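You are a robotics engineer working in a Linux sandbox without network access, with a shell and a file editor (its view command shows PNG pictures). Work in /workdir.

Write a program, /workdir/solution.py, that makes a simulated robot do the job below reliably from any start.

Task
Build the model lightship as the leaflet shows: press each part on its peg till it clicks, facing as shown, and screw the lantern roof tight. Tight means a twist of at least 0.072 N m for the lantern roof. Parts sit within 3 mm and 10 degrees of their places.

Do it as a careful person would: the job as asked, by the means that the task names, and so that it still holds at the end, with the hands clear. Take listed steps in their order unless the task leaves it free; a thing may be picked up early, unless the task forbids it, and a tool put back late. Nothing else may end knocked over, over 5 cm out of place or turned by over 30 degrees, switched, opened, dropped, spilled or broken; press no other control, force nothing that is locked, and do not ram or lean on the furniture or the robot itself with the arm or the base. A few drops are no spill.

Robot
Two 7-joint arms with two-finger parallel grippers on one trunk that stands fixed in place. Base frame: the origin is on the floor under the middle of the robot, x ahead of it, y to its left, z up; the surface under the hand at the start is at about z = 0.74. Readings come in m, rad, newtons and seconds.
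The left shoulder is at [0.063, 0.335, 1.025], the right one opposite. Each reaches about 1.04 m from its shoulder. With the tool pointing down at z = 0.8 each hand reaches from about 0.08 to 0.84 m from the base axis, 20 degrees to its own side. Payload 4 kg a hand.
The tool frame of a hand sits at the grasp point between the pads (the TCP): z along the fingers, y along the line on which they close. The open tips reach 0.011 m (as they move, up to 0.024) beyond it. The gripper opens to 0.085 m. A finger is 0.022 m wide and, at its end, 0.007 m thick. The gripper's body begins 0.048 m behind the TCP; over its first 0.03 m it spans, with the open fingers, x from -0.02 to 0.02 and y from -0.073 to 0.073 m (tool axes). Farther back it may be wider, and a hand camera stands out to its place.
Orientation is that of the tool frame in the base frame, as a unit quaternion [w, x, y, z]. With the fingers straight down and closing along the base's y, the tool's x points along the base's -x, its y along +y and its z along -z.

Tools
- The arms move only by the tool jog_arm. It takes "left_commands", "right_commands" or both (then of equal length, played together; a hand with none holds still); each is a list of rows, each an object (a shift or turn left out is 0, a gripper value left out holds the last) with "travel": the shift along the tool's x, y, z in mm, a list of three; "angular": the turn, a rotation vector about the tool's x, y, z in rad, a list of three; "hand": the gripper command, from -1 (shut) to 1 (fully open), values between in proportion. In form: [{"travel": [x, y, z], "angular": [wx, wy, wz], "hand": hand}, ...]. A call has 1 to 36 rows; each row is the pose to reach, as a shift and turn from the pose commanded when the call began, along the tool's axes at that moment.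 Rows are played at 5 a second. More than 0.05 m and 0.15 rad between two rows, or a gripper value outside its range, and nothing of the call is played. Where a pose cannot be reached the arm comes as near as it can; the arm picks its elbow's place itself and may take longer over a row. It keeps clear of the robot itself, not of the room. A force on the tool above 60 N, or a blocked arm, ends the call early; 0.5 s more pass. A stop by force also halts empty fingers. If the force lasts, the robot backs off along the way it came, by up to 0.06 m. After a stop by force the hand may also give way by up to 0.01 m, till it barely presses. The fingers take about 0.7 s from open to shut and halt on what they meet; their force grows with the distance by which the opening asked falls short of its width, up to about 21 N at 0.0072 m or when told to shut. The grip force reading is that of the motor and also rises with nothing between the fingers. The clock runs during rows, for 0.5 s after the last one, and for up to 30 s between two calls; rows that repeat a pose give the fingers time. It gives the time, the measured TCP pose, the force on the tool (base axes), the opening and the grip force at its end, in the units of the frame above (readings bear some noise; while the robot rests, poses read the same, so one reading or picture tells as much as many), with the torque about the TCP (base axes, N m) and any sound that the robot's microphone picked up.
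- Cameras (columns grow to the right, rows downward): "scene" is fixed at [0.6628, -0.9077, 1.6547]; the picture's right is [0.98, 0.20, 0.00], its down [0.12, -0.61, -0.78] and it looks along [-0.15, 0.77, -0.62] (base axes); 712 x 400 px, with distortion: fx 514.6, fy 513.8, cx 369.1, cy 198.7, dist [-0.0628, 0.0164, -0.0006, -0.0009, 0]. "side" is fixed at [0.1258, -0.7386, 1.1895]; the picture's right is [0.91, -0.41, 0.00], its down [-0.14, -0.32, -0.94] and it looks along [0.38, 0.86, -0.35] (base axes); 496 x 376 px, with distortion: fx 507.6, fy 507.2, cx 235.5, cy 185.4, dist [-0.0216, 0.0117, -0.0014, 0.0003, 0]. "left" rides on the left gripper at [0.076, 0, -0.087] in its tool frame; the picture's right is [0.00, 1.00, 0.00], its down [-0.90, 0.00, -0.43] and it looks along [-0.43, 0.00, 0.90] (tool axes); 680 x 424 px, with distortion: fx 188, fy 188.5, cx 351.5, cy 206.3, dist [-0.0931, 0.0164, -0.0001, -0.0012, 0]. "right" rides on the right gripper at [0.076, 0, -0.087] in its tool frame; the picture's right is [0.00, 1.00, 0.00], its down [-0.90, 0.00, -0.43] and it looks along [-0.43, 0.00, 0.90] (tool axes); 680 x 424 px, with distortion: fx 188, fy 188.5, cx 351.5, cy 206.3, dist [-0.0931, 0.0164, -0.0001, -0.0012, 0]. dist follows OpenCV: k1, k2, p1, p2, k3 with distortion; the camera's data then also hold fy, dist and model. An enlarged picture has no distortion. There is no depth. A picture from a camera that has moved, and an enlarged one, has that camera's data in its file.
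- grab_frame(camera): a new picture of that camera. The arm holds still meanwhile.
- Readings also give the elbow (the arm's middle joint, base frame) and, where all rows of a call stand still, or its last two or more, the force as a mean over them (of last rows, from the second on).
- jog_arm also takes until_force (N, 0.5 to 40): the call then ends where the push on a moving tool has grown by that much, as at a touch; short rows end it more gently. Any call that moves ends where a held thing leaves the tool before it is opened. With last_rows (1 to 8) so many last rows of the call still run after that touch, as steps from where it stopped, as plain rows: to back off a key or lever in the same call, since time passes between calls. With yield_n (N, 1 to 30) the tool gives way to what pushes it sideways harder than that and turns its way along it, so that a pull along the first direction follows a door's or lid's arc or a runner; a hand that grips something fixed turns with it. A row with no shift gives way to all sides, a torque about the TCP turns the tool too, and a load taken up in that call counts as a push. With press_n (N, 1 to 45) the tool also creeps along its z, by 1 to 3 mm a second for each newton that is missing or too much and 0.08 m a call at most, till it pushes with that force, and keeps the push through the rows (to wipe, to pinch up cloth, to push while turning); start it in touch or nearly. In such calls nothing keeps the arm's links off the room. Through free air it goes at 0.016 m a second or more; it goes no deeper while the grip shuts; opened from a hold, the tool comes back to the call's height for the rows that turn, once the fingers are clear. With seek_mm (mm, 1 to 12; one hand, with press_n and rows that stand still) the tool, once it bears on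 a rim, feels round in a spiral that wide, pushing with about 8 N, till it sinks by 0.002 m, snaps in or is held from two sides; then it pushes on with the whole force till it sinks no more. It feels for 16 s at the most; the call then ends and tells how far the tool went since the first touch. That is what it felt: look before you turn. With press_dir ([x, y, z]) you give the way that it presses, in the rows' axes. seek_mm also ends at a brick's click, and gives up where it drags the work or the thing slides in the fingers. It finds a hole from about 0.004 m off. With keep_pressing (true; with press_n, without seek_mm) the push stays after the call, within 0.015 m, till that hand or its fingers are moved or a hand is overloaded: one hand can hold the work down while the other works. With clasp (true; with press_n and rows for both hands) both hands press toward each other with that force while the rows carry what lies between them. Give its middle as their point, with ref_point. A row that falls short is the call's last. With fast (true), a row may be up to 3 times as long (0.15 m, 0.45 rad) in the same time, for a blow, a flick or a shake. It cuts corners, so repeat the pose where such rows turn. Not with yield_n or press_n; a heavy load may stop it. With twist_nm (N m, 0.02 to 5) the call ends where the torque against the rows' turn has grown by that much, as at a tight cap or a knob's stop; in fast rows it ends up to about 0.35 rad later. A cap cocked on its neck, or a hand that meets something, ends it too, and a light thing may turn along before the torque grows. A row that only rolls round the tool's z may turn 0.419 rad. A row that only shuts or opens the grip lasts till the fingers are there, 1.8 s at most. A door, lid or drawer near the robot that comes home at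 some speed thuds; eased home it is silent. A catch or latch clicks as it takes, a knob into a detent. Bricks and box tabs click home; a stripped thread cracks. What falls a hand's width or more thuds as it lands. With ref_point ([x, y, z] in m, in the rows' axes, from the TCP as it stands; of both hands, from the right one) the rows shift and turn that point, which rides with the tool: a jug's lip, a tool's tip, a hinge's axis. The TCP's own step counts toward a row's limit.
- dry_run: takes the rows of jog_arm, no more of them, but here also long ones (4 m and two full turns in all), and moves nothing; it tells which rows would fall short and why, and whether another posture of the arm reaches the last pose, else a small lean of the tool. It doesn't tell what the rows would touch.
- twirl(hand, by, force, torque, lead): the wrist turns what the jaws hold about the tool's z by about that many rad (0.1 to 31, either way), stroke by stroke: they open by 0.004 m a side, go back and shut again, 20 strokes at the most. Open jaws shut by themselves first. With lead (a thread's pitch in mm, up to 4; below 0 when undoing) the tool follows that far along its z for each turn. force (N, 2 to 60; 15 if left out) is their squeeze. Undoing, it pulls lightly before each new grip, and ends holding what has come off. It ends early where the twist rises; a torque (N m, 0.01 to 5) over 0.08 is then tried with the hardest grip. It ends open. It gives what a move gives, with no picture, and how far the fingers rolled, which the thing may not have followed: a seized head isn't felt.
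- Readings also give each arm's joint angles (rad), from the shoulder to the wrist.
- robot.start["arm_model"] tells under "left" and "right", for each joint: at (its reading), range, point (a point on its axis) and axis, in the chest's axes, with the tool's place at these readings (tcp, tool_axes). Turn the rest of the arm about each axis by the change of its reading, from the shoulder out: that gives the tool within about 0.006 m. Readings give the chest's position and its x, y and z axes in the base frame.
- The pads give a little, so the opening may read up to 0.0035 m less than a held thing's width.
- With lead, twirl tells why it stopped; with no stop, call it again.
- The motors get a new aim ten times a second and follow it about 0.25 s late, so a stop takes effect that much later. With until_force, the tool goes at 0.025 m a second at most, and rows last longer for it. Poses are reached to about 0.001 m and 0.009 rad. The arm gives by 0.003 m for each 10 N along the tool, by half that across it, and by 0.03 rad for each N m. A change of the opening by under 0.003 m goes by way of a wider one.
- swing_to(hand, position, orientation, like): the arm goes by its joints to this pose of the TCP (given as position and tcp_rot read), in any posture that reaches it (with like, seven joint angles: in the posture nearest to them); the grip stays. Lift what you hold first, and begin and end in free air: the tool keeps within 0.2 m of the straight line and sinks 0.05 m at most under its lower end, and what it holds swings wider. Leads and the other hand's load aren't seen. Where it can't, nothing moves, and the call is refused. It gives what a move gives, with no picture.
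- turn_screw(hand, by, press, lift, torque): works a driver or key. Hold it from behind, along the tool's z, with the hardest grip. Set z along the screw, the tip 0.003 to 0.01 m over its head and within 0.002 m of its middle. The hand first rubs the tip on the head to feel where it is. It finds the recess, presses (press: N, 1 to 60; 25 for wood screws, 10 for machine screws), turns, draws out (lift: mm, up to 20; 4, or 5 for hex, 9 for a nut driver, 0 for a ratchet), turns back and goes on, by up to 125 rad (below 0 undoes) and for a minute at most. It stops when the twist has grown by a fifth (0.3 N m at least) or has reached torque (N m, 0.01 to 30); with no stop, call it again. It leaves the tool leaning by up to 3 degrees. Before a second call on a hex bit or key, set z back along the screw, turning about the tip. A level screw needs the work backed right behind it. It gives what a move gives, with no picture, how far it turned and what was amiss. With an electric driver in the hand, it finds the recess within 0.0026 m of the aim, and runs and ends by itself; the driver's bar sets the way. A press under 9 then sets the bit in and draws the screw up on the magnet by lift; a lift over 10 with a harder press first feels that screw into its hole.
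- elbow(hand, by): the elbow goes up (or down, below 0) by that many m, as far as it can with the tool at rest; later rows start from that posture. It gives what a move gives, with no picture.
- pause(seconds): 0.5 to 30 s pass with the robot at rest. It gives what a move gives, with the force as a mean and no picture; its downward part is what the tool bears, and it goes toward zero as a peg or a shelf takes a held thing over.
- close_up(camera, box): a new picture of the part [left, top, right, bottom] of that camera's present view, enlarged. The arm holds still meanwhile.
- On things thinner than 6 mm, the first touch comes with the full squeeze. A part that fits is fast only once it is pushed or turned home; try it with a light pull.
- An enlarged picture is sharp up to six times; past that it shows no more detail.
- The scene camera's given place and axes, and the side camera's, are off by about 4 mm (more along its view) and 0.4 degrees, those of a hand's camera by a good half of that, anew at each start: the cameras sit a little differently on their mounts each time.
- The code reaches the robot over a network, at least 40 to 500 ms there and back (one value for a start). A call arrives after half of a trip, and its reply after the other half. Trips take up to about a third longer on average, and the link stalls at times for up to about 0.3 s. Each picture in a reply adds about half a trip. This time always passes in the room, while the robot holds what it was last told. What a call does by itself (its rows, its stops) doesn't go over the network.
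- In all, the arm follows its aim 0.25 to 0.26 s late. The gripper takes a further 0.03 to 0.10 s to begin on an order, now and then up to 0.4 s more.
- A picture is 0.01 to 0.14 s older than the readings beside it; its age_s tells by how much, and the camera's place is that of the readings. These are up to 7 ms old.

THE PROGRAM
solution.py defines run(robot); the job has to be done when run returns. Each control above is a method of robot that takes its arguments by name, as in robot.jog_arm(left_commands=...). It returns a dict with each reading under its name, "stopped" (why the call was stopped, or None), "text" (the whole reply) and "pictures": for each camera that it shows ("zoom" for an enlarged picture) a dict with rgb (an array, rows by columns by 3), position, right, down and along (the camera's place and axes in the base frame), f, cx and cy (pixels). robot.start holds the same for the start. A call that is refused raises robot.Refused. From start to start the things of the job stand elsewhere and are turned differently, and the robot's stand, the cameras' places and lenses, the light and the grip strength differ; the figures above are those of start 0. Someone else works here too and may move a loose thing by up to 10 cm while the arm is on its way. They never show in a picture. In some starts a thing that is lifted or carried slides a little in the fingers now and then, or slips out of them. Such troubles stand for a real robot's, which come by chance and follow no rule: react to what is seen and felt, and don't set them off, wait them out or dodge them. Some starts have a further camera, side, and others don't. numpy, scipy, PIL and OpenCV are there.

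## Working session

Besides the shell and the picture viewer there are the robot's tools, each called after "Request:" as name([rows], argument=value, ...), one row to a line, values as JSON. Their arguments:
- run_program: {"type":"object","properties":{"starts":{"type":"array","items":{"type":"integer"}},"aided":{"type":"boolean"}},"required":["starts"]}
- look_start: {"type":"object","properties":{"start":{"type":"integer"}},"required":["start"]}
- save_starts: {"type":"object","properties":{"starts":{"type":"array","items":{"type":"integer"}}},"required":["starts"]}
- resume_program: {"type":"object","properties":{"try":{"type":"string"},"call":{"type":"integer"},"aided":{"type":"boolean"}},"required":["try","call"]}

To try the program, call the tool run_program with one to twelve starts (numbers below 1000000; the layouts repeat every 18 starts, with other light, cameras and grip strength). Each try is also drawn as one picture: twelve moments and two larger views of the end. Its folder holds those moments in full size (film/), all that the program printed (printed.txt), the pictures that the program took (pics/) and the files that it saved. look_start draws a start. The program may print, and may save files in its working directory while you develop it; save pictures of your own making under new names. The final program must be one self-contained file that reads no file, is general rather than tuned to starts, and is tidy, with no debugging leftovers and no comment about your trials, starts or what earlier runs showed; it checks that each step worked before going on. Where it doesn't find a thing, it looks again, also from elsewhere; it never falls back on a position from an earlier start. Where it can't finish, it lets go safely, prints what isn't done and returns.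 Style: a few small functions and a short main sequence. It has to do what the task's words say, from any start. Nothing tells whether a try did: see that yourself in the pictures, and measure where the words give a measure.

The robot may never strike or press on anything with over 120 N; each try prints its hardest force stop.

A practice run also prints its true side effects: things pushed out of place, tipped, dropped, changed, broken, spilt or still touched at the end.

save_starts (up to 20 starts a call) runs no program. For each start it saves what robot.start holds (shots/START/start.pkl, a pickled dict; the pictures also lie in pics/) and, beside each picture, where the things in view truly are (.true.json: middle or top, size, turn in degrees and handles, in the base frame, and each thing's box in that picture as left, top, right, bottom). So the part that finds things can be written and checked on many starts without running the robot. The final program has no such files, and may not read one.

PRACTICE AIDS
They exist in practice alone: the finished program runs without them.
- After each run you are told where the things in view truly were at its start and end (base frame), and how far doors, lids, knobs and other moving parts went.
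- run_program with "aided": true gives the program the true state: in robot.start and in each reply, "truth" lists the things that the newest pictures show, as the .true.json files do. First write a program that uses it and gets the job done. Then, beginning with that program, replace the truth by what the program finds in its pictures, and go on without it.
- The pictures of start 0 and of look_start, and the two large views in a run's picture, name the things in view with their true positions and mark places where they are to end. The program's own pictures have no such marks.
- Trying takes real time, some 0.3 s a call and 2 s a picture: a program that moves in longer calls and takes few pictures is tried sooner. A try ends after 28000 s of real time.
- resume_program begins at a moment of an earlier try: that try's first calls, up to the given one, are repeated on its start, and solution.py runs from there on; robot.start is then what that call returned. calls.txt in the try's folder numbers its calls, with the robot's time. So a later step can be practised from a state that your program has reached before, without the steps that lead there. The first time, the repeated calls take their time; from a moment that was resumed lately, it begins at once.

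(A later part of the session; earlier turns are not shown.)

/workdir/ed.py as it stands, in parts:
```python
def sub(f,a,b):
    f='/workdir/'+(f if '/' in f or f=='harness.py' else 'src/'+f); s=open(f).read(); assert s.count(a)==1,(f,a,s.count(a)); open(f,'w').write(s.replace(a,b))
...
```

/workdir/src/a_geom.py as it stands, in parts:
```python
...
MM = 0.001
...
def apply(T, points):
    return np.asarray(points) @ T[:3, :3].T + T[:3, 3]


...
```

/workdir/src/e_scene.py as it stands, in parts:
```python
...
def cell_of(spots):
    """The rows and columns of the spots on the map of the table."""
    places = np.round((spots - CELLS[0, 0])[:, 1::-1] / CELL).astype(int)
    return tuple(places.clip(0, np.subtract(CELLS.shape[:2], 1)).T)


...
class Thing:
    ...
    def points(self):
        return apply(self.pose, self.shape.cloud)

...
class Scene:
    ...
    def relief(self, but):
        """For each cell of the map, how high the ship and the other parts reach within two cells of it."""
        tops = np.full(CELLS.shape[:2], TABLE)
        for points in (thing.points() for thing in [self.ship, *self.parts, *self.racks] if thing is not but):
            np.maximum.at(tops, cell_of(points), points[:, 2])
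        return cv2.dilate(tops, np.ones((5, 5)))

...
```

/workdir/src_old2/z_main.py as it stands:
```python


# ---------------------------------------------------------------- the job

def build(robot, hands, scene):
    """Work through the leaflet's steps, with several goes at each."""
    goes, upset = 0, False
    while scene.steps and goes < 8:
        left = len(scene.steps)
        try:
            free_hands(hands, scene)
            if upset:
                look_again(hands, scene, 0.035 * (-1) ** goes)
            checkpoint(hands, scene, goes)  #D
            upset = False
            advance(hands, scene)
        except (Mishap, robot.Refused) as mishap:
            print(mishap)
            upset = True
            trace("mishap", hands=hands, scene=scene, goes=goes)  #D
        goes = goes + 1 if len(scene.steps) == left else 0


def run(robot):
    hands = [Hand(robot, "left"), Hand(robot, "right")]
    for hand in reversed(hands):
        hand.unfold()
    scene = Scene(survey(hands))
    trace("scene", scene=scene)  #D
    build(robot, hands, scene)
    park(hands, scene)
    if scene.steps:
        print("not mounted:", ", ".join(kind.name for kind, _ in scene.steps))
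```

```bash
cd /workdir; cat src/e_scene.py
```

```text
# ---------------------------------------------------------------- what stands where

MIDDLE, REACH, CELL = np.array([0.6, 0.1, 0]), (0.42, 0.56), 6 * MM
CELLS = MIDDLE + lattice(*REACH, step=CELL).reshape(2 * int(REACH[1] // CELL) + 1, -1, 3)


def cell_of(spots):
    """The rows and columns of the spots on the map of the table."""
    places = np.round((spots - CELLS[0, 0])[:, 1::-1] / CELL).astype(int)
    return tuple(places.clip(0, np.subtract(CELLS.shape[:2], 1)).T)


@dataclass(eq=False)
class Thing:
    shape: Shape
    pose: np.ndarray
    kind: Kind = None

    def box(self, margin):
        """The corners of a box round it."""
        return apply(self.pose, list(product(*zip(self.shape.low - margin, self.shape.high + margin))))

    def resembles(self, other):
        return other.kind is self.kind and np.linalg.norm((other.pose - self.pose)[:3, 3]) < 0.01

    def points(self):
        return apply(self.pose, self.shape.cloud)

    def stands_on(self, spots, margin):
        """Which of the spots on the table it takes up."""
        return beneath(apply(self.pose, self.shape.corners), spots, margin)


def beneath(corners, spots, margin=0.0):
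    """Which of the spots lie within the outline of those corners, as seen from above."""
    outline = ConvexHull(corners[:, :2]).equations
    return (spots[..., :2] @ outline[:, :2].T + outline[:, 2]).max(-1) < margin


def stances(kind, height):
    """The part standing at that height over the base frame's origin, turned every way that looks different."""
    step = np.pi / (12 if kind.shape.spread < 0.05 else 24)
    return [upright((0, 0, height), yaw) for yaw in np.arange(0, max(kind.period - 0.01, 0.1), step)]


def locate(views, shape, guesses, reach):
    """The pose of a large thing on the table, from the best of several rough guesses."""
    poses = [fit(views, shape, sweep(views, shape, guess, reach, 0.05), standing()) for guess in guesses]
    return max(poses, key=partial(likeness, views, shape))


class Scene:
    """The ship as built so far, the loose parts, and all else that is in the way."""

    def __init__(self):
        self.ship, self.leaflet = Thing(HULL, None), Thing(LEAFLET, None)
        self.steps, self.slack = list(STEPS), None
        self.parts, self.racks, self.false_finds, self.flops = [], [], [], []
        self.blocked, self.clutter, self.wall = None, None, None
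        self.first_views, self.first_parts = [], []
        self.known, self.mishaps = False, 0

    def take_stock(self, views):
        """Find everything afresh in pictures of the whole table."""
        self.find_ship(views, upright(MIDDLE + [0, 0, TABLE], -np.pi / 2), 0.2, np.pi / 2)
        behind = [upright(self.ship.pose[:3, 3] + [0.13, 0, 0], yaw) for yaw in np.linspace(-0.4, 0.4, 9)]
        self.leaflet.pose = locate(views, LEAFLET, behind, (0.12, 0.14))
        if self.blocked is None:
            self.map_table(views)
        self.find_parts(views)
        if not self.first_views:
            self.first_views, self.first_parts = views, [replace(part) for part in self.parts]
        self.known = True

    def find_ship(self, views, guess, reach, turn):
        rough = sweep(views, self.ship.shape, guess, (reach, reach), turn)
        T = locate(views, self.ship.shape, [rough, rough @ upright((0, 0, 0), np.pi)], (0.02, 0.02))
        trace("located", views=views, T=T, scene=self)  #D
        if likeness(views, self.ship.shape, T) < 0.15:
            raise Mishap("the ship is not in sight")
        self.ship.pose = T

    def map_table(self, views):
        """Find where the table is bare, and put up points for the walls, cards and boxes that bound it."""
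        middle, shifts = np.array([MIDDLE + [0, 0, TABLE]]), (CELLS - MIDDLE).reshape(-1, 3)
        bare = np.max([view.probe(colour, middle, shifts, CELL / 2)[0]
                       for view in views for colour in ("wood", "mat", "slate")], 0).reshape(CELLS.shape[:2]) > 0.6
        blocked = cv2.morphologyEx(np.uint8(~bare), cv2.MORPH_CLOSE, np.ones((3, 3)))
        self.blocked = cv2.morphologyEx(blocked, cv2.MORPH_OPEN, np.ones((9, 9))) > 0
        self.blocked |= self.leaflet.stands_on(CELLS, 0)
        near, self.wall = CELLS[0, self.blocked.mean(0) < 0.6, 0].min(), CELLS[self.blocked.mean(1) < 0.6, 0, 1].max()
        self.blocked |= CELLS[..., 0] < near
        things = self.blocked & ((CELLS[..., 0] > near + 0.03) | (CELLS[..., 1] > self.wall))
        things &= ~self.leaflet.stands_on(CELLS, 0.025)
        _, labels, boxes, _ = cv2.connectedComponentsWithStats(np.uint8(things))
        long = boxes[:, cv2.CC_STAT_WIDTH] * CELL > 0.16
        tall = things & long[labels]
        for column, row, length, width, _ in boxes[~long]:  # the shaded far side of a box can pass for the mat
            things[row:row + width, column:column + length + 3] = True
        rim = things & ~cv2.erode(np.uint8(things), np.ones((3, 3))).astype(bool)
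        layers = [CELLS[rim & (tall | (z < 0.09))] + [0, 0, TABLE + z] for z in np.arange(0, 0.45, 0.01)]
        self.clutter = np.vstack(layers + [CELLS[things & ~tall] + [0, 0, TABLE + 0.085]])

    def ways(self, kind):
        """The ways in which a part of this kind may stand: after a mishap it may have fallen over."""
        return [kind, *fallen(kind)] if self.mishaps or self.flops else [kind]

    def odds(self, way):
        """How likely a part is to stand that way; less so for each move that has failed with it."""
        return (0.8 if way.lean else 1) * 0.85 ** sum(move.part.kind is way for move in self.flops)

    def scan(self, views, ways, floors):
        """Where a part may stand in one of those ways on one of those floors, each find with its score."""
        for way, floor in product(ways, floors):
            aboard = floor > RACK.high[2]
            possible = partial(self.aboard, floor) if aboard else partial(self.suits, way)
            for score, T in search(views, way.shape, stances(way, TABLE + floor), MIDDLE, REACH, possible, most=4):
                if not aboard or self.ship.shape.gap(apply(inverse(self.ship.pose) @ T, [way.shape.middle])) > 3 * MM:
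                    yield score * self.odds(way) * (0.8 if aboard else 1), Thing(way.shape, T, way)

    def finds(self, views, kind, count):
        """Where parts of this kind may be: standing, else fallen, and the next part even aboard or on its seat."""
        ways, is_next = self.ways(kind), kind is self.steps[0][0]
        finds = list(self.scan(views, [kind], [0] + [RACK.high[2]] * (kind is MAST)))
        if sum(score > 0.35 for score, _ in finds) < count or (is_next and self.flops):
            finds += self.scan(views, ways[1:], [0])
        if is_next and self.mishaps:
            finds += self.scan(views, ways, np.multiply(DECKS, MM))
            score = likeness(facing_views(views, self.seat()[:3, 3]), kind.shape, self.seat(), self.covers())
            finds.append((0.6 * score, Thing(kind.shape, self.seat(), kind)))
        return finds

    def ranked(self, views, kind, count):
        """The likely finds of a kind, best first; one that a closer look did not bear out ranks low."""
        finds = [(score * 0.4 ** sum(map(part.resembles, self.false_finds)), part)
                 for score, part in self.finds(views, kind, count) if score > 0.1 * 0.85 ** self.mishaps]
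        trace("finds", finds=finds)  #D
        return [part for _, part in sorted(finds, key=itemgetter(0), reverse=True)]

    def is_stranger(self, views, find):
        """Whether what passes for a part that has got elsewhere is some other thing, which was there all along."""
        strayed = find.kind.lean or find.pose[2, 3] > TABLE + 0.01 or any(
            move.part.kind.name == find.kind.name for move in self.flops)
        if not strayed or any(map(find.resembles, self.first_parts)):
            return False
        then, now = (polish(seen, find.shape, find.pose, 2 * MM, 0, ())[0] for seen in (self.first_views, views))
        trace("stranger", part=find, then=then, now=now)  #D
        return then > 0.6 * now

    def find_parts(self, views):
        """Search for all the parts still to be mounted, and for the rack that the masts stand in."""
        self.parts = []
        for kind in PLAINEST_FIRST:
            count = sum(kind is wanted for wanted, _ in self.steps)
            for part in self.ranked(views, kind, count) if count else ():
                twice = any(twin.stands_on(part.pose[:3, 3], 0) for twin in self.loose(kind))
                if len(self.loose(kind)) < count and not twice and not self.is_stranger(views, part):
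                    self.parts.append(part)
        masts = [part.pose[:3, 3] for part in self.loose(MAST)]
        if len(masts) == 2 and not self.racks:
            (x, y, _), (dx, dy, _) = np.mean(masts, 0), masts[1] - masts[0]
            self.racks = [Thing(RACK, upright((x, y, TABLE), np.arctan2(dy, dx)))]

    def loose(self, kind):
        return [part for part in self.parts if part.kind.name == kind.name]

    def aboard(self, floor, spots):
        """At which of the spots the ship, its pegs aside, reaches just that high."""
        tops = np.zeros(len(spots))
        for colour, points in self.ship.shape.solids if self.ship.stands_on(spots, 0).any() else ():
            if colour != "grey":
                tops = np.maximum(tops, points[:, 2].max() * MM * beneath(apply(self.ship.pose, points * MM), spots))
        return np.abs(tops - floor) < MM

    def vacant(self, spots, margin=4 * MM, but=None):
        """Which of the spots are on the table and not taken up by anything known."""
        vacant = ~self.blocked[cell_of(spots)]
        for thing in self.things(but):
            distances = np.linalg.norm((spots - thing.pose[:3, 3])[:, :2], axis=1)
            if vacant.any() and distances.min() < 2 * thing.shape.radius + margin:
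                vacant &= ~thing.stands_on(spots, margin)
        return vacant

    def suits(self, way, spots, but=None):
        """At which of the spots on the table a part may lie that way; what props one up is the ship's base."""
        if way.propped:
            return self.ship.stands_on(spots, way.shape.spread) & ~self.ship.stands_on(spots, -0.01)
        return self.vacant(spots, but=but)

    def free_spot(self, near, but):
        """A roomy spot on the table near that one."""
        spots = near + lattice(0.15, 0.2, step=0.01)
        taken = cKDTree(self.obstacles(but)[:, :2]).query(spots[:, :2])[0]
        merit = np.minimum(taken, 0.08) - 0.15 * np.linalg.norm(spots - near, axis=1)
        merit -= sum(~self.vacant(spots + [dx, 0, 0], but=but) for dx in (-0.06, 0))
        return spots[merit.argmax()]

    def things(self, but=None):
        return [thing for thing in [self.ship, self.leaflet, *self.parts] if thing is not but]

    def obstacles(self, but=None):
        points = np.vstack([self.clutter] + [thing.points() for thing in self.things(but) + self.racks])
        return points[np.unique((points / (3 * MM)).round() @ [1e6, 1e3, 1], return_index=True)[1]]

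    def covers(self, but=None):
        return [(thing.shape, thing.pose) for thing in self.things(but)]

    def skyline(self, but=None):
        """The height that clears everything that somebody might have moved."""
        return max(thing.pose[2, 3] + thing.shape.high[2] for thing in [self.ship, *self.parts] if thing is not but)

    def relief(self, but):
        """For each cell of the map, how high the ship and the other parts reach within two cells of it."""
        tops = np.full(CELLS.shape[:2], TABLE)
        for points in (thing.points() for thing in [self.ship, *self.parts, *self.racks] if thing is not but):
            np.maximum.at(tops, cell_of(points), points[:, 2])
        return cv2.dilate(tops, np.ones((5, 5)))

    def margins(self):
        """For each cell of the map, how far it is from the ship, the room behind it and the end of the bare table."""
        hull = apply(self.ship.pose, HULL.corners)
        awkward = self.blocked | beneath(np.vstack([hull, hull + [0.2, 0, 0]]), CELLS)
        return CELL * cv2.distanceTransform(np.uint8(~awkward), cv2.DIST_L2, 5)

    def seat(self):
        """Where the next part belongs."""
        return self.ship.pose @ pose(np.multiply(self.steps[0][1], MM))

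    def around_seat(self, peg):
        """The next part's peg, or else the rest of the ship, in the frame of the seat."""
        solids = shifted(self.ship.shape.solids, -np.array(self.steps[0][1]))
        return Shape(*[(colour, points) for colour, points in solids
                       if peg == (colour != "line" and np.linalg.norm(points[:, :2].mean(0)) < 3 < points[:, 2].max())])

    def peg(self):
        return self.around_seat(peg=True)

    def build(self, part):
        """Take note that the next part is now a piece of the ship."""
        self.parts.remove(part)
        self.ship.shape = Shape(*self.ship.shape.solids, *shifted(part.shape.solids, self.steps.pop(0)[1]))
        self.mishaps = 0
```

```bash
cd /workdir; cat src/f_plan.py src/g_look.py
```

```text
# ---------------------------------------------------------------- choosing grips and ways

GENTLY = {"step": 5 * MM, "until_force": 5}
TILTS = np.radians(range(-40, 57, 8))
SKEWS = (0, 20, -20, 35, -35, 60, -60, 90)
YAWS = np.radians(range(0, 360, 15))
WHIM = np.random.default_rng(0)


@dataclass(eq=False)
class Grasp:
    """A way to hold a part: the tool's pose in the part's frame."""
    hand: Hand
    tool: np.ndarray
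    widths: tuple
    opening: float
    cost: float


@dataclass(eq=False)
class Move:
    """A part's way from one pose to another in one grasp."""
    cost: float = np.inf
    part: Thing = None
    grasp: Grasp = None
    start: np.ndarray = None
    goal: np.ndarray = None
    final: bool = True


def pinch_cost(shape, tool, width):
    """What speaks against a grip of that width in this pose: pads that miss the shape, or close on a slope."""
    x, y, z = apply(inverse(tool), thinned(np.vstack([shape.skin[:, :3], shape.edges[:, :3]]), 1500)).T
    depth = np.minimum(11 * MM - np.abs(x), tip_of(width) - z)
    outer, inner = (np.ptp(np.r_[0, y[depth > margin]]) for margin in (0, 2.5 * MM))
    return 8 * (outer > inner + 0.6 * MM) if inner > max(0.8 * width, 9 * MM) else np.inf


@lru_cache(maxsize=None)
def holds(kind, skew, side, tilt):
    """The cost, tool pose, width and span of the kind's grips at those angles.

    Of a fallen part's many grips, these are the best on each stretch and the best in which it can be stood up.
    """
    found = []
    for (rank, (closing, width, middle)), height in product(enumerate(kind.grips), kind.heights):
        turn = pointing(np.radians(closing + skew + side), tilt)
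        span = 2 * np.abs(kind.shape.corners @ turn[:, 1]).max() if skew or kind.lean else width * MM
        width = min(width * MM, span)
        tip = turn @ [8 * np.sin(tilt), 0, 5] + middle * upright((0, 0, 0), np.radians(skew))[:3, 0]
        tip[2] = height + 11 * abs(np.sin(tilt))
        tool = pose(tip * MM - turn[:, 2] * tip_of(width), turn)
        cost = 0.3 * abs(skew) + 12 * abs(tilt) + 0.1 * (height - kind.heights[0])
        cost += 0.3 * rank + 0.1 * tip[1] ** 2 + pinch_cost(kind.shape, tool, width) if kind.lean else 6 * rank
        if cost < np.inf and WRIST.gap(apply(inverse(tool), kind.shape.edges[::5, :3])) > 3 * MM:
            found.append((middle // 5, (cost, tool, width, span)))
    if not kind.lean:
        return [hold for _, hold in found]
    found.sort(key=lambda entry: -entry[1][0])
    clear = [hold for _, hold in found if not meets_table(stood_up(kind, (0, 0, TABLE)) @ hold[1], hold[2])]
    return [*dict(found).values(), *clear[-1:]]


def grasps(kind, hands, skews=(0,), spares=(14, 7)):
    """The kind's grips, with the fingers tilted about their closing line or skewed about the upright (in degrees)."""
    sides = (90, -90) if kind.period or kind.lean else (90,)
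    for hand, skew, side, tilt, spare in product(hands, skews, sides, TILTS, spares):
        for cost, tool, width, span in holds(kind, skew, side, tilt):
            opening = span + spare * MM
            if opening < FULL_OPENING:
                yield Grasp(hand, tool, (0.65 * width, span + 4 * MM), opening, cost + 0.2 * (spares[0] - spare))


def pinches(kind, hands):
    """Whatever grips get hold of a bit of the part: the last resort in a tight spot."""
    cloud = thinned(kind.shape.cloud, 1500)
    for heading, tilt in product(YAWS[YAWS < max(kind.period - 0.01, 0.01)], TILTS[1::2]):
        turn = pointing(heading, tilt)
        x, y, z = (cloud @ turn).T
        for across, depth in product(np.arange(x.min() - 4 * MM, x.max() + 6 * MM, 4 * MM),
                                     np.arange(z.min() + 6 * MM, z.max(), 4 * MM)):
            inset = np.minimum(11 * MM - np.abs(x - across), depth - z)
            passed, held = y[inset > -MM], inset > 2 * MM
            if held.sum() > 8 and 0.07 > np.ptp(y[held]) > max(0.8 * np.ptp(passed), 7 * MM):
                tip, width = turn @ [across, (passed.min() + passed.max()) / 2, depth], np.ptp(y[held])
                lever = np.linalg.norm((cloud[held].mean(0) - kind.shape.centre)[:2])
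                cost = 12 * abs(tilt) + 0.5 * lever / MM - 3 * np.log(held.mean())
                if tip[2] > 1.5 * MM + 11 * MM * abs(np.sin(tilt)):
                    tool, opening = pose(tip - turn[:, 2] * tip_of(width), turn), np.ptp(passed) + 9 * MM
                    yield from (Grasp(hand, tool, (0.5 * width, opening - 2 * MM), opening, cost) for hand in hands)


def meets_table(tool, opening):
    jaws = fingers(round(opening / MM))
    return min(apply(tool, jaws.corners)[:, 2].min(), apply(tool, WRIST.corners)[:, 2].min() - 5 * MM) < TABLE - MM


def room(tool, opening, points):
    """How far the hand, in this pose, keeps from the points; none if it meets the table."""
    if meets_table(tool, opening):
        return 0
    local = apply(inverse(tool), points)
    local = local[(np.abs(local[:, :2]) < 0.13).all(1) & (local[:, 2] < 0.05)]
    return min(fingers(round(opening / MM)).gap(local), WRIST.gap(local))


def screened(tool, spot, points):
    """Whether any of the points stands between the camera and the spot."""
    sight = (tool @ CAMERA)[:3, 3] - spot
    shares = ((points - spot) @ sight / (sight @ sight)).clip(0.2, 1)
    return (np.linalg.norm(points - spot - shares[:, None] * sight, axis=1) < 9 * MM).any()


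def repeats(tool, flops):
    """How much a pick-up with the tool in this pose is like those of the failed moves."""
    changes = [inverse(tool) @ move.start @ move.grasp.tool for move in flops]
    return sum(abs(np.diag(T).prod()) ** 3 for T in changes if np.linalg.norm(T[:3, 3]) < 0.02)


def best_stance(grasp, poses, points, flops=()):
    """Of the part's poses, the one at which this grasp is easiest, and its cost."""
    strains = [max(grasp.hand.strain(raised(T @ grasp.tool, z)) for z in (0, 0.06)) for T in poses]
    foot = poses[0][2, 3] if lean_of(poses[0]) < 0.5 else TABLE
    points = points[(points[:, 2] > foot + MM) & (np.abs(points[:, :2] - poses[0][:2, 3]) < 0.35).all(1)]
    best = np.inf, poses[np.argmin(strains)]
    for i in np.argsort(strains):
        tool = poses[i] @ grasp.tool
        cost = 3 * strains[i] ** 8 + 0.3 * abs(wrap(yaw_of(tool) - grasp.hand.bearing(tool)[0]))
        if strains[i] < 1 and cost < best[0]:
            gap = min(room(raised(tool, z), grasp.opening, points) for z in (0, 15 * MM, 40 * MM))
            cost += max(0, 9 - gap / MM) ** 2 * 0.2 if gap > MM else np.inf
            cost += 1.5 * screened(raised(tool, 0.05), poses[i][:3, 3], points) + 5 * repeats(tool, flops)
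            best = min(best, (cost, poses[i]), key=itemgetter(0))
    return best


def plan_move(choices, part, start, goals, points, flops=()):
    """The cheapest way to take a part from the start to one of the goals in one of those grasps."""
    best = Move()
    for grasp in sorted(choices, key=attrgetter("cost")):
        if grasp.cost >= best.cost:
            break
        pick = best_stance(grasp, alike(part.kind, start), points, flops)
        if grasp.cost + pick[0] < best.cost:
            place = best_stance(grasp, goals, points)
            move = Move(grasp.cost + pick[0] + place[0], part, grasp, pick[1], place[1])
            best = min(best, move, key=attrgetter("cost"))
    return best


def stood_up(kind, spot, yaw=0.0):
    """The pose on that spot from which a fallen part comes to stand on its foot."""
    turn = pose(turn=(0, -kind.lean, 0))
    return upright(spot, yaw) @ raised(turn, -apply(turn, kind.shape.corners)[:, 2].min())


def plan(hands, scene, part):
    """The part's next move: onto the ship, up if it has fallen, or first to a handier spot on the table."""
    kind, points, spot = part.kind, scene.obstacles(part), scene.free_spot(np.array([0.38, 0, TABLE]), part)
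    ends = [stood_up(kind, spot, yaw) for yaw in YAWS] if kind.lean else alike(kind, scene.seat())
    whim = 3 * max(scene.mishaps - 1, 0)
    choices = [replace(grasp, cost=grasp.cost + whim * WHIM.random()) for grasp in grasps(kind, hands)
               if not meets_table(ends[0] @ grasp.tool, grasp.opening)]
    direct = replace(plan_move(choices, part, part.pose, ends, points, scene.flops), final=not kind.lean)
    if direct.cost < 9 + 12 * kind.lean + whim:
        return direct
    stops = [upright(spot, yaw) for yaw in np.arange(0, kind.period or 0.1, np.pi / 6)]
    onward = [plan_move(choices, part, stop, ends, points).cost for stop in stops]
    goals = [T for stop, cost in zip(stops, onward) if cost < min(onward) + 1 for T in alike(kind, stop)]
    if not goals:
        return direct
    relay = plan_move(grasps(kind, hands, SKEWS if kind.period else (0,)), part, part.pose, goals, points, scene.flops)
    if min(direct.cost, relay.cost) > 35:
        pinch = plan_move(pinches(kind, hands), part, part.pose, goals, np.vstack([points, part.points()]), scene.flops)
        relay = min(relay, replace(pinch, cost=pinch.cost + 15), key=attrgetter("cost"))
    return min(direct, replace(relay, cost=relay.cost + min(onward) + 4, final=False), key=attrgetter("cost"))


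def clearance(hand, tool, points):
    """How far the hand and its load keep from the points in that pose, up to 1 cm; below zero out of reach."""
    gaps = [0.01, room(tool, hand.opening, points), 0.2 * (1.05 - hand.strain(tool))]
    if hand.part:
        gaps.append(hand.part.shape.gap(apply(inverse(tool @ hand.held), points)))
    return min(gaps)


def high_way(hand, scene, target):
    """The poses on a way to the target: over everything if the arm reaches so high, else round the tallest things."""
    body = hand.fingers()[0].corners
    body = np.vstack([body, apply(hand.held, hand.part.shape.corners)]) if hand.part else body
    points, floor = scene.obstacles(hand.part), scene.skyline(hand.part) + 12 * MM
    inside = pose([0.42, (hand.tool[1, 3] + target[1, 3]) / 2, 0], pointing(hand.bearing(target)[0]))
    best = -np.inf, None
    for height, stops in product(floor + np.r_[0:0.17:0.02, -0.02:TABLE + 0.02 - floor:-0.02], ([], [inside])):
        stops = [raised(T, max(0, height - apply(T, body)[:, 2].min())) for T in [hand.tool, *stops, target]]
        gap = min(clearance(hand, T, points[points[:, 2] > height - 12 * MM]) for T in hand.through(stops, 20 * MM))
        best = max(best, (gap - MM * bool(best[1]), stops), key=itemgetter(0))
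        if gap > 8 * MM:
            return hand.through(stops)
    print("no clear way %.1f" % (best[0] / MM))  #D
    return hand.through(best[1])


def skimming(way, body, relief):
    """The way with its poses so high that the body just passes over the relief; its ends get no lower."""
    heights = np.array([T[2, 3] + (relief[cell_of(p)] - p[:, 2]).max() + 12 * MM for T in way for p in [apply(T, body)]])
    heights[[0, -1]] = np.maximum(heights[[0, -1]], [way[0][2, 3], way[-1][2, 3]])
    apart = np.abs(np.subtract.outer(range(len(way)), range(len(way))))
    return [raised(T, z - T[2, 3]) for T, z in zip(way, (heights - 20 * MM * (apart - 1).clip(0)).max(1))]


def low_way(hand, scene, target):
    """The poses on a way along which a part that slipped would fall little, and away from the edges and the ship."""
    body = np.vstack([thinned(shape.skin[:, :3], 700) for shape in (hand.fingers()[0], WRIST)]
                     + [apply(hand.held, thinned(hand.part.shape.cloud, 400))])
    relief, margins, start = scene.relief(hand.part), scene.margins(), hand.tool
    turns, ends, ways = hand.between(start, target, 10 * MM), np.array([start[:3, 3], target[:3, 3]]), []
    for spot in ends.mean(0) + lattice(0.16, 0.16, step=0.04):
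        before, after = np.linalg.norm(ends - spot, axis=1)
        stop = pose(spot, turns[int(before / (before + after + MM) * len(turns))][:3, :3])
        way = skimming(hand.through([start, stop, target], 20 * MM), body, relief)
        feet = np.array([apply(T @ hand.held, hand.part.shape.low * [0, 0, 1]) for T in [start, *way]])
        falls = feet[1:, 2] - TABLE
        risks = 2 * falls + np.exp(-margins[cell_of(feet[1:])] / (0.01 + 0.5 * falls.clip(0)))
        ways.append((risks @ np.linalg.norm(np.diff(feet, axis=0), axis=1), way))
    points = scene.obstacles(hand.part)
    enough = min(9 * MM, clearance(hand, raised(start, 0.03), points), clearance(hand, target, points)) - MM
    for _, way in sorted(ways, key=itemgetter(0))[:20]:
        if all(clearance(hand, T, points) > max(enough, 2 * MM) for T in way):
            return way
    return high_way(hand, scene, target)


def travel(hand, scene, target, opening=None):
    """Go up, across and down to the target, with an eye on the elbow while aloft."""
    first, *poses = (low_way if hand.part else high_way)(hand, scene, target)
    stopped = first[2, 3] > hand.tool[2, 3] + MM and hand.move(first)
    while poses and not stopped:
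        hand.mind_elbow(poses[:12][-1], scene.wall)
        count = int(np.clip((scene.wall - 0.07 - hand.reply[hand.side + "_elbow"][1]) / 0.018, 3, 12))
        leg, poses = poses[:count], poses[count:]
        stopped = hand.play([*leg, leg[-1]], opening)
    if not stopped:
        hand.mind_elbow(target, scene.wall)
    if stopped or hand.move(target, **GENTLY):
        hand.move(raised(hand.tool, 0.03))
        raise Mishap(f"the {hand.side} arm was stopped on its way")


def park(hands, scene):
    """Take those hands home, out of the way."""
    for hand in hands:
        if scene.wall and np.linalg.norm(difference(hand.tool, hand.home)) > 0.05:
            travel(hand, scene, hand.home)
            hand.unfold()


# ---------------------------------------------------------------- looking

LANES = {"left": (0.37, 0.15), "right": (-0.29, -0.07)}
STATIONS = [(0.28, 0), (0.43, 0), (0.57, 0.05), (0.69, 0.2)]


def survey(hand, inward):
    """Pictures of the hand's half of the table from above; the first round also calibrates its camera."""
    pictures, pads = [], []
    for (way, y), k in product(zip((1, -1), LANES[hand.side]), range(len(STATIONS))):
        x, tilt = STATIONS[::way][k]
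        if hand.move(pose([x, y - hand.sign * inward, 1.06], pointing(0, tilt))):
            hand.move(hand.home)
        pictures.append(hand.shoot([216, 40, 488, 210]))
        if hand.mount is None and way == 1 and k > 1:
            pads.append(hand.shoot([251, 215, 451, 340]))
    if pads:
        hand.calibrate(pictures, pads)
    hand.move(hand.home)
    hand.unfold()
    return [View(picture, hand.mount, hand.cast) for picture in pictures]


def look_around(hands, scene):
    """Find the ship and the loose parts, from other places after each mishap."""
    park(hands, scene)
    scene.take_stock([view for hand in hands for view in survey(hand, 0.025 * (scene.mishaps % 3))])
    trace("scene", scene=scene)  #D


def over(part, grasp):
    """The pose from which to look at a part before taking it and after letting it go."""
    tool = part.pose @ grasp.tool
    return raised(tool, max(50 * MM, part.pose[2, 3] + part.shape.high[2] - tool[2, 3] + 35 * MM))


def sight_part(hand, scene, part):
    """Take a close look at a loose part and correct its pose; returns whether it was much as expected."""
    (x, y, z), covers = part.pose[:3, 3], [hand.fingers(), *scene.covers(part)]
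    view, finds = hand.look(part.box(15 * MM)), []
    for way in {part.kind, *scene.ways(scene.steps[0][0])}:
        finds += [(score, way, T) for score, T in search(
            [view], way.shape, stances(way, z), np.array([x, y, 0]), (0, 0),
            lambda spots: scene.suits(way, spots, part) | (z > TABLE + 0.01), covers, 2)]
    if part.kind.lean:  # a fallen part looks much alike in several poses, so the present one gets a head start
        score, T = polish([view], part.shape, part.pose, 8 * MM, 0.2 * bool(part.kind.period), covers)
        finds.append((1.15 * score, part.kind, T))
    found = [(score * scene.odds(way) * (1.1 if way is part.kind else 1)
              * len(seen_edges(view, way.shape, T, covers, 999)) ** 0.5, way, T)
             for score, way, T in finds if score > 0.19 * 0.9 ** scene.mishaps]
    trace("pre", hand=hand, view=view, part=part, found=found)  #D
    if not found:
        scene.false_finds.append(part)
        raise Mishap(f"the {part.kind.name} is not where it was")
    _, way, T = max(found, key=itemgetter(0))
    T = min(alike(way, T), key=lambda other: np.linalg.norm(difference(other, part.pose)))
    expected = way is part.kind and np.linalg.norm(difference(T, part.pose) / np.repeat([5 * MM, 0.2], 3)) < 1
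    part.kind, part.shape, part.pose = way, way.shape, T
    return expected


def sight_load(hand, view):
    """Correct the pose of the held part; returns how far it had slid, and how well the view bears it out."""
    part, covers, axes = hand.part, [hand.fingers()], upright((0, 0, 0), yaw_of(hand.tool))[:3, :3]
    firmness = leeway((1, 1, 0.02), (0.002, 0.002, 0.05 if part.kind.period else 1e-4), axes)
    T = sweep([view], part.shape, part.pose, (4 * MM, MM), 0.1 * bool(part.kind.period), covers, axes)
    T = fit([view], part.shape, T, firmness, covers, MM)
    trace("load", hand=hand, view=view, part=part, T=T, covers=covers)  #D
    shift = np.linalg.norm((T - part.pose)[:3, 3])
    hand.hold(part, T)
    return shift, likeness([view], part.shape, T, covers)


def has_swung(hand, view):
    """Whether the held part has swung between the fingers, which shows on tall parts only; if so, correct its pose."""
    part, covers, axes = hand.part, [hand.fingers()], upright((0, 0, 0), yaw_of(hand.tool))[:3, :3]
    if part.shape.high[2] < 40 * MM:
        return False
    swings = [hand.tool @ pose(turn=(0, angle, 0)) @ hand.held for angle in np.linspace(-0.48, 0.48, 13)]
    guesses = [sweep([view], part.shape, T, (10 * MM, MM), 0, covers, axes) for T in swings]
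    T = max(guesses, key=lambda guess: likeness([view], part.shape, guess, covers))
    T = fit([view], part.shape, T, leeway((1, 1, 0.02), (0.002, 0.05, 1e-4), axes), covers, MM)
    trace("swing", hand=hand, view=view, part=part, T=T, covers=covers)  #D
    swung = np.linalg.norm(difference(T, part.pose)[3:]) > 0.055
    if swung:
        hand.hold(part, T)
    return swung


def sits_firm(hand, view):
    """Whether the held part still sits in the fingers as it did."""
    if has_swung(hand, view):
        return False
    shift, score = sight_load(hand, view)
    return shift < 1.3 * MM and score > 0.18


def sight_peg(view, scene, covers):
    """Where the seat is by the look of its peg alone; the nearer to the expected place, the likelier."""
    seat, peg, shifts = scene.seat(), scene.peg(), lattice(3 * MM, 3 * MM, step=0.3 * MM)
    covers = [*covers, (scene.around_seat(peg=False), raised(seat, -0.6 * MM))]
    scores = match([view], peg, seat, shifts, 0.4 * MM, covers) / (1 + (shifts ** 2).sum(1) / (2.5 * MM) ** 2)
    rough = pose(shifts[scores.argmax()]) @ seat
    return fit([view], peg, rough, leeway((0.3, 0.3, 0.02), (1e-4,) * 3), covers, 0.8 * MM)


def sight_ship(hand, scene, view, covers):
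    """Correct the pose of the ship, going by the next peg above all; returns how well the view bears it out."""
    ship, firmness = scene.ship, leeway((2, 2, 0.02), (1e-4, 1e-4, 0.003))
    before = scene.seat()  #D
    rough = sweep([view], ship.shape, ship.pose, (6 * MM, 6 * MM), 0, covers)
    ship.pose = fit([view], ship.shape, rough, firmness, covers, MM)
    score, seat = likeness([view], ship.shape, ship.pose, covers), sight_peg(view, scene, covers)
    trace("ship", hand=hand, view=view, scene=scene, before=before, peg=seat, covers=covers)  #D
    ship.pose = seat @ inverse(scene.seat()) @ ship.pose
    return score


def sight_seated(hand, scene, part):
    """Correct the pose of the ship after a part was put on; returns how well that part shows on its seat."""
    view, covers = hand.look(Thing(part.shape, scene.seat()).box(15 * MM)), [hand.fingers()]
    whole = Shape(*scene.ship.shape.solids, *shifted(part.shape.solids, scene.steps[0][1]))
    rough = sweep([view], whole, scene.ship.pose, (5 * MM, 5 * MM), 0, covers)
    scene.ship.pose = fit([view], whole, rough, leeway((2, 2, 0.02), (1e-4, 1e-4, 0.003)), covers, MM)
    trace("after", hand=hand, view=view, scene=scene, part=part, covers=covers)  #D
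    return likeness([view], part.shape, scene.seat(), [*covers, (scene.ship.shape, scene.ship.pose)])
```

```bash
cd /workdir; cat src/h_work.py src/z_main.py
```

```text
# ---------------------------------------------------------------- handling parts

# Where to try a part on its peg, in mm toward the camera and across: the camera judges the first less well.
TRIALS = [(0, 0), (0, 0), (0.7, 0), (-0.7, 0), (0, 0.6), (0, -0.6), (1.4, 0), (-1.4, 0), (0, 1.2), (0, -1.2)]


def pick_up(hand, part, grasp, may_touch):
    """Grip the part and lift it; returns how well the picture of it in the fingers bears out its pose."""
    tool = part.pose @ grasp.tool
    hand.grasp = grasp
    if not hand.move(raised(tool, 0.03), tool, **GENTLY):
        hand.settle(tool, within=MM)
    elif may_touch and hand.tool[2, 3] < tool[2, 3] + 12 * MM:
        hand.move(raised(hand.tool, 2 * MM))
    else:
        raise Mishap(f"the fingers met something beside the {part.kind.name}")
    hand.grip(0)
    trace("grip", hand=hand, tool=tool)  #D
    if not grasp.widths[0] < hand.opening < grasp.widths[1]:
        raise Mishap(f"the fingers missed the {part.kind.name}")
    view = hand.look(part.box(5 * MM))
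    hand.hold(part, part.pose)
    score = sight_load(hand, view)[1]
    if hand.move(raised(hand.tool, 0.02), **GENTLY):
        let_go(hand)
        raise Mishap(f"the {part.kind.name} does not come free")
    return score


def let_go(hand):
    """Open the fingers and draw them off upward."""
    grasp, hand.part, hand.grasp = hand.grasp, None, None
    hand.grip(grasp.opening)
    hand.move(raised(hand.tool, 0.05), step=15 * MM)


def set_down(hand, scene, goals):
    """Put the held part down on the table, in the handiest of those poses."""
    part, kind = hand.part, scene.steps[0][0]
    for _ in range(2):
        goal = best_stance(hand.grasp, goals, scene.obstacles(part))[1]
        travel(hand, scene, raised(goal, 0.05) @ inverse(hand.held))
        if not has_swung(hand, hand.look(part.box(25 * MM))):
            break
    for _ in range(3):
        hand.move(raised(goal, -8 * MM) @ inverse(hand.held), step=2 * MM, until_force=3)
        trace("down", hand=hand, goal=goal)  #D
        if part.pose[2, 3] < goal[2, 3] + 4 * MM:
            break
    let_go(hand)
    part.pose = upright([*apply(part.pose, part.shape.centre)[:2], TABLE], yaw_of(goal))
    if lean_of(goal) > 0.1:
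        part.kind, part.shape = kind, kind.shape


def free_hands(hands, scene):
    """Put down whatever the hands still hold, and draw them off."""
    for hand in hands:
        if hand.part and hand.opening > 2 * MM:
            spot = scene.free_spot(np.array([0.38, 0.12 * hand.sign, TABLE]), hand.part)
            set_down(hand, scene, [upright(spot, yaw) for yaw in YAWS])
        elif hand.grasp:
            scene.parts = [part for part in scene.parts if part is not hand.part]
            let_go(hand)


def viewpoint(hand, scene, goal):
    """A pose over the seat from which both the held part and its peg can be seen."""
    peg, points = scene.peg(), scene.obstacles(hand.part)
    top = apply(goal, peg.corners[peg.corners[:, 2] > peg.high[2] - 0.1 * MM])
    back = -upright((0, 0, 0), yaw_of(goal @ inverse(hand.held)))[:3, 0]
    poses = [raised(pose(back * behind * MM) @ goal, peg.high[2] + rise * MM)
             for rise, behind in ((20, 0), (32, 0), (32, 15), (45, 30))]
    for T in poses:
        tool = T @ inverse(hand.held)
        if not hand.part.shape.hides(apply(inverse(T), top), (inverse(T) @ tool @ CAMERA)[:3, 3], 3 * MM).any():
            if T is poses[0] or clearance(hand, tool, points) > 8 * MM:
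                return tool
    return poses[0] @ inverse(hand.held)


def aim(hand, scene):
    """Bring the held part over its peg and look at the two; returns the part's goal, or None if it needs a new grip."""
    part = hand.part
    for _ in range(3):
        cost, stance = best_stance(hand.grasp, alike(part.kind, scene.seat()), scene.obstacles(part))
        if cost == np.inf:
            return None
        spin = inverse(scene.seat()) @ stance
        travel(hand, scene, viewpoint(hand, scene, stance))
        view = hand.look(np.vstack([part.box(4 * MM), Thing(scene.peg(), scene.seat()).box(12 * MM)]))
        if not sits_firm(hand, view):
            print(f"the {part.kind.name} has slid in the fingers")
            return None
        if sight_ship(hand, scene, view, [hand.fingers(), (part.shape, part.pose)]) > 0.3:
            return scene.seat() @ spin
        hand.move(raised(hand.tool, max(scene.skyline(part) + 0.03 - part.pose[2, 3], 0)))
        scene.find_ship([hand.look(scene.ship.box(0.05))], scene.ship.pose, 0.12, 0.8)
    raise Mishap("the ship is not where it was")


def feel_down(hand, goal, top, enough):
    """Lower the held part between two heights over its goal, trying round about if it catches; returns its spot."""
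    ahead = upright((0, 0, 0), yaw_of(hand.tool))[:3, :2]
    for trial in TRIALS:
        spot = pose(ahead @ trial * MM) @ goal
        above = raised(spot, top) @ inverse(hand.held)
        hand.move(pose([*above[:2, 3], max(above[2, 3], hand.tool[2, 3])], above[:3, :3]), above, **GENTLY)
        hand.settle(above, hand.held[:3, 3])
        trace("above", hand=hand, goal=goal, trial=trial)  #D
        hand.move(raised(above, enough - 2.5 * MM - top), step=0.8 * MM, until_force=6)
        trace("push", hand=hand, goal=goal, force=6)  #D
        if hand.part.pose[2, 3] < goal[2, 3] + enough or "snap" in hand.heard:
            return spot
        hand.move(raised(hand.tool, 2 * MM))
    raise Mishap(f"the {hand.part.kind.name} does not go down its peg")


def press_home(hand):
    """Push the held part on till it clicks, with a fresh grip for each new push."""
    for force in (10, 14, 18, 22):
        hand.move(raised(hand.tool, -12 * MM), step=MM, until_force=force)
        trace("push", hand=hand, goal=None, force=force)  #D
        if hand.heard.endswith("snap"):
            return
        hand.grip(hand.opening + 5 * MM)
        hand.grip(0)
    if "snap" not in hand.heard:
        raise Mishap(f"the {hand.part.kind.name} does not click")


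def screw_tight(hand):
    """Set the roof on its thread, take it from as straight above as the arm can, and turn it till it is tight."""
    hand.move(raised(hand.tool, -6 * MM), step=MM, until_force=6)
    rim, hand.part = apply(hand.part.pose, [0, 0, 4.5 * MM]), None
    hand.grip(hand.grasp.opening)
    heading = hand.bearing(hand.tool)[0]
    tools = (pose(rim, pointing(heading, tilt)) @ pose([0, 0, -0.014]) for tilt in np.arange(0, 0.1, 0.01))
    hand.move(min(tools, key=lambda tool: max(hand.strain(tool), 0.98)), step=5 * MM)
    trace("plumb", hand=hand)  #D
    turned = 0
    for _ in range(4):
        stopped = hand.note(hand.robot.twirl(hand=hand.side, by=8 * np.pi, force=15, torque=0.11, lead=0.7))
        turned += hand.reply["fingers rolled"]
        trace("twirl", hand=hand)  #D
        if "torque" in (stopped or ""):
            print("the lantern roof is tight" if turned > 2 * np.pi else "not done: the lantern roof binds at once")
            return
    print("not done: the lantern roof does not get tight")


def mount(hand, scene):
    """Fit the held part to the ship; returns whether it sits there."""
    part, goal, length = hand.part, aim(hand, scene), scene.peg().high[2]
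    if goal is None:
        return False
    hand.heard = ""
    goal = feel_down(hand, goal, length + 1.5 * MM, length - 2.4 * MM)
    if part.kind is ROOF:
        screw_tight(hand)
    elif part.kind in SLIDING:
        feel_down(hand, goal, 8 * MM, 1.3 * MM)
    elif part.kind is DECKHOUSE or part.kind not in CROWNS:
        press_home(hand)
    let_go(hand)
    if sight_seated(hand, scene, part) < 0.12 and "snap" not in hand.heard:
        raise Mishap(f"the {part.kind.name} is not on its seat")
    print(f"the {part.kind.name}", "has clicked home" if "snap" in hand.heard else "is on its seat")
    scene.slack = left_slack(scene.steps[0], hand.heard)
    scene.build(part)
    return True


def left_slack(step, heard):
    """What still needs pressing after those sounds: a pop is the deckhouse springing loose under one of its parts."""
    if heard.endswith("pop"):
        return STEPS[1]
    return step if step[0] in CROWNS and "snap" not in heard else None


def press_slack(hands, scene):
    """Press with the finger tips on a part that sits on its peg; returns whether all has clicked."""
    kind, spot = scene.slack
    (opening, middle, height), place = CROWNS[kind], scene.ship.pose @ pose(np.multiply(spot, MM))
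    crown = replace(kind, grips=((90, opening, middle), (0, opening, middle)), heights=(height + 9,))
    part = Thing(kind.shape, place, kind)
    move = plan_move(grasps(crown, hands, spares=[0]), part, place, alike(kind, place), scene.obstacles())
    if not move.part:
        raise Mishap(f"the {kind.name} is out of reach")
    hand, tool = move.grasp.hand, move.goal @ move.grasp.tool
    park([other for other in hands if other is not hand], scene)
    travel(hand, scene, raised(tool, 0.03), move.grasp.opening)
    hand.heard = ""
    hand.move(tool, **GENTLY)
    for force in (8, 14, 20):
        if not hand.heard:
            hand.move(raised(tool, -20 * MM), step=1.2 * MM, until_force=force)
            trace("tap", hand=hand, tool=tool, force=force)  #D
    hand.move(raised(hand.tool, 0.04), step=15 * MM)
    if not hand.heard:
        raise Mishap(f"the {kind.name} does not click")
    scene.slack = left_slack(scene.slack, hand.heard)
    print("the deckhouse has sprung loose" if scene.slack else f"the {kind.name} has clicked home")
    return not scene.slack


def fetch_next(hands, scene):
    """Make one move with the next part; returns whether that has mounted it."""
    kind = scene.steps[0][0]
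    move = min([Move()] + [plan(hands, scene, part) for part in scene.loose(kind)], key=attrgetter("cost"))
    trace("plan", move=move, scene=scene)  #D
    if not move.part:
        raise Mishap(f"no {kind.name} is in sight and in reach")
    part, hand = move.part, move.grasp.hand
    park([other for other in hands if other is not hand], scene)
    part.pose = move.start
    travel(hand, scene, over(part, move.grasp), move.grasp.opening)
    if not sight_part(hand, scene, part):
        return False
    scene.flops.append(move)  # until it has ended well
    if pick_up(hand, part, move.grasp, may_touch=not move.final) < 0.11 and move.final:
        print(f"the {kind.name} does not lie the way it seemed to")
        return False
    mounted = mount(hand, scene) if move.final else set_down(hand, scene, [move.goal])
    scene.flops.pop()
    return bool(mounted)


# ---------------------------------------------------------------- the job

MOST_MISHAPS = 7


def persist(robot, hands, scene, task, goes):
    """Give a task several goes, with a fresh look after each mishap; returns whether it got done."""
    for _ in range(goes):
        try:
            free_hands(hands, scene)
            if not scene.known:
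                look_around(hands, scene)
            checkpoint(hands, scene)  #D
            if task(hands, scene):
                return True
        except (Mishap, robot.Refused, ValueError) as mishap:
            print(mishap)
            scene.known, scene.mishaps = False, scene.mishaps + 1
            trace("mishap", hands=hands, scene=scene)  #D
            if scene.mishaps > MOST_MISHAPS:
                break
    return False


def build(robot, hands, scene):
    """Work through the leaflet's steps, and say what is left undone."""
    while scene.steps and persist(robot, hands, scene, fetch_next, 20):
        if scene.slack and not persist(robot, hands, scene, press_slack, 4):
            print(f"not done: the {scene.slack[0].name} has not clicked")
    if scene.steps:
        print("not mounted:", ", ".join(kind.name for kind, _ in scene.steps))


def stand_clear(robot, hands, scene):
    """Put down what the hands hold and take them away from the work."""
    for _ in range(3):
        with suppress(Mishap, robot.Refused, ValueError):
            free_hands(hands, scene)
            return park(hands, scene)


def run(robot):
    hands, scene = [Hand(robot, "left"), Hand(robot, "right")], Scene()
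    for hand in reversed(hands):
        hand.unfold()
    build(robot, hands, scene)
    stand_clear(robot, hands, scene)
```

```bash
cd /workdir; cat > tmp/ed1.py <<'EOF'
from ed import *
sub('src/f_plan.py', """    heights = np.array([T[2, 3] + (relief[cell_of(p)] - p[:, 2]).max() + 12 * MM for T in way for p in [apply(T, body)]])
""", """    rises = [(relief[cell_of(points)] - points[:, 2]).max() + 12 * MM for points in (apply(T, body) for T in way)]
    heights = np.array(way)[:, 2, 3] + rises
""")
EOF
PYTHONPATH=. python tmp/ed1.py; cat ed.py; cat tmp/x1.py; cat dev.py | head -80; cat mk.sh
```

```text
def sub(f,a,b):
    f='/workdir/'+(f if '/' in f or f=='harness.py' else 'src/'+f); s=open(f).read(); assert s.count(a)==1,(f,a,s.count(a)); open(f,'w').write(s.replace(a,b))
def span(f,a,b,new):
    f='/workdir/'+(f if '/' in f or f=='harness.py' else 'src/'+f); s=open(f).read(); i=s.index(a); j=s.index(b,i+1) if b else len(s); open(f,'w').write(s[:i]+new+s[j:])
exec(open('dev.py').read())
for run in ('034_start69','034_start70'):
    hands,S,O=SURVEYS(run); print(run,len(S),[p['n'] for p in O])
    sc=Scene(); sc.take_stock(S[0]); print('ship',sc.ship.pose[:3,3],'near edge',((np.arange(sc.blocked.shape[1])-sc.blocked.shape[1]//2)*CELL+MIDDLE[0])[sc.blocked.mean(0)<.6].min())
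    pickle.dump(pack(sc),open(f'tmp/sc_{run}.pkl','wb'))
    sc.steps=list(STEPS[3:]); sc.ship.shape=built(3); sc.mishaps=1
    def trace(tag,**k):
        if tag=='finds' and k['finds'] and k['finds'][0][1].kind.name=='ventilator': print([(round(s,2),keyof(p.kind),p.pose[:3,3].round(3).tolist()) for s,p in sorted(k['finds'],key=lambda x:-x[0])[:6]])
    sc.take_stock(S[1]); pickle.dump(pack(sc),open(f'tmp/sc1_{run}.pkl','wb'))
    for p in sc.loose(VENTILATOR): print(keyof(p.kind),p.pose[:3,3],np.degrees(yaw_of(p.pose)),plan(hands,sc,p).cost)
import glob,pickle,json,os,sys,time
from PIL import Image
for f in sorted(glob.glob('/workdir/src/*.py')): exec(compile(open(f).read(),f,'exec'))
np.set_printoptions(suppress=True,linewidth=200,precision=3)
def draw(view,items,covers=(),up=1):
    im=cv2.resize(view.rgb,None,fx=up,fy=up,interpolation=cv2.INTER_CUBIC) if up!=1 else view.rgb.copy()
    for k,(shape,T) in enumerate(items):
        _,px,nn=drawn(view,seen_edges(view,shape,T,covers,1500),T)
        for p in px: cv2.circle(im,tuple(int(v) for v in ((p+.5)*up-.5)*16),14,[(255,0,255),(0,255,255),(255,255,0)][k%3],-1,cv2.LINE_AA,4)
    return im
def sheet(ims,out='/workdir/v/t.png',cols=3,scale=1):
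    ims=[cv2.resize(i,None,fx=scale,fy=scale,interpolation=cv2.INTER_AREA) if scale!=1 else i for i in ims]
    h=max(i.shape[0] for i in ims); w=max(i.shape[1] for i in ims)
    W=np.zeros((h*((len(ims)+cols-1)//cols),w*cols,3),'u1')
    for k,i in enumerate(ims): W[h*(k//cols):h*(k//cols)+i.shape[0],w*(k%cols):w*(k%cols)+i.shape[1]]=i
    Image.fromarray(W).save(out)
def L(f): return pickle.load(open(f,'rb'))
def orthoim(v,x,y,z,half,S,yaw=0):
    n=np.arange(-int(half[0]/S),int(half[0]/S)+1)*S; m=np.arange(-int(half[1]/S),int(half[1]/S)+1)*S
    X,Y=np.meshgrid(n,-m)
    P=apply(upright((x,y,z),yaw),np.stack([X,Y,0*X],-1))
    px=v.pixels(P).astype('f4')
    return cv2.remap(v.rgb,px[...,0],px[...,1],cv2.INTER_CUBIC)
def grid(im,S,step=0.005):
    im=im.copy(); h,w=im.shape[:2]; cx,cy=(w-1)/2,(h-1)/2
    for k in range(-100,101):
        x=int(round(cx+k*step/S)); y=int(round(cy-k*step/S))
        if 0<=x<w:
            im[:,x]=im[:,x]*0.7+(75 if k%2==0 else 30)
            if k%2==0: cv2.putText(im,str(round(k*step*1000)),(x+2,12),0,0.38,(255,255,0))
        if 0<=y<h:
            im[y]=im[y]*0.7+(75 if k%2==0 else 30)
            if k%2==0: cv2.putText(im,str(round(k*step*1000)),(2,y-2),0,0.38,(255,255,0))
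    return im
M0L=pose(np.array([-1.341,-2.235,0.185])*1e-3,np.array([-3.765,0.059,3.417])*1e-3)
def D(s): return L(glob.glob(f'/workdir/runs/01[12]_start{s}/data.pkl')[0])
def TR(run): return L(f'/workdir/runs/{run}/trace.pkl')
def built(n): return Shape(*HULL.solids,*[s for k,p in STEPS[:n] for s in shifted(k.shape.solids,p)])
KINDS={k.name:k for k,_ in STEPS}
def VW(d,e): return View(d['calls'][e['view']][2]['pictures']['zoom'],e['mount'],e.get('cast',(0,0,0)))
def SV(d,k=0):
    """the views of the k-th survey"""
    m=[e for e in d['trace'] if e['tag']=='state'][0]['hands']
    return [View(r['pictures']['zoom'],*m[a['camera']=='right'][::2]) for n,a,r in d['calls'] if n=='close_up' and a['box']==[216,40,488,210]][16*k:16*k+16]
def FG(e): return fingers(round(e['opening']/MM)),e['tool']
_h=open('/workdir/harness.py').read(); exec(_h[_h.index('def keyof'):_h.index('def checkpoint')])
def HANDS(n=0):
    class R: start=L(f'/workdir/shots/{n}/start.pkl')
    return [Hand(R,'left'),Hand(R,'right')]
def trace(*a,**k): pass
def OV(s):
    """old surveys, with their casts"""
    M=L('/workdir/tmp/mounts.pkl'); log=[e for e in D(s)['log'] if e['tag']=='survey']; out=[]
    for side in('left','right'):
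        ps=[e['pic'] for e in log if e['side']==side]; c=np.vstack([View(p).chroma[::4,::4].reshape(-1,3) for p in ps]); g=c[(c[:,0]<-.2)&(c[:,1]-c[:,0]>.2),:2]
        out+=[View(p,M[s,side],(*(np.median(g,0)-[-.345,-.005]),0)) for p in ps]
    return out
def PICS(run):
    out=[]
    for f in sorted(glob.glob(f'/workdir/runs/{run}/pics/*_zoom.png'),key=lambda f:int(os.path.basename(f).split('_')[0])):
        p=json.load(open(f[:-3]+'json')); p['rgb']=np.array(Image.open(f).convert('RGB')); p['n']=int(os.path.basename(f).split('_')[0]); out.append(p)
    return out
def SURVEYS(run):
    """hands (calibrated), the surveys' views, and the other pictures"""
    P=PICS(run); hands=HANDS(); f0=P[0]['f']; sv=[p for p in P if abs(p['f']-f0)<.5 and abs(p['cx']-P[0]['cx'])<.5]
    for h,k in zip(hands,(0,10)): h.calibrate(sv[k//10*8:k//10*8+8],[P[k+3],P[k+5]])
    S=[[View(p,hands[i//8].mount,hands[i//8].cast) for i,p in enumerate(sv[k:k+16])] for k in range(0,len(sv)-15,16)]
    return hands,S,[p for p in P[20:] if not any(p is q for q in sv)]
cd /workdir; cat src/*.py harness.py > solution.py; echo "${1:-{\}}" > cfg.json; cat cfg.json; python -c "import solution"
```

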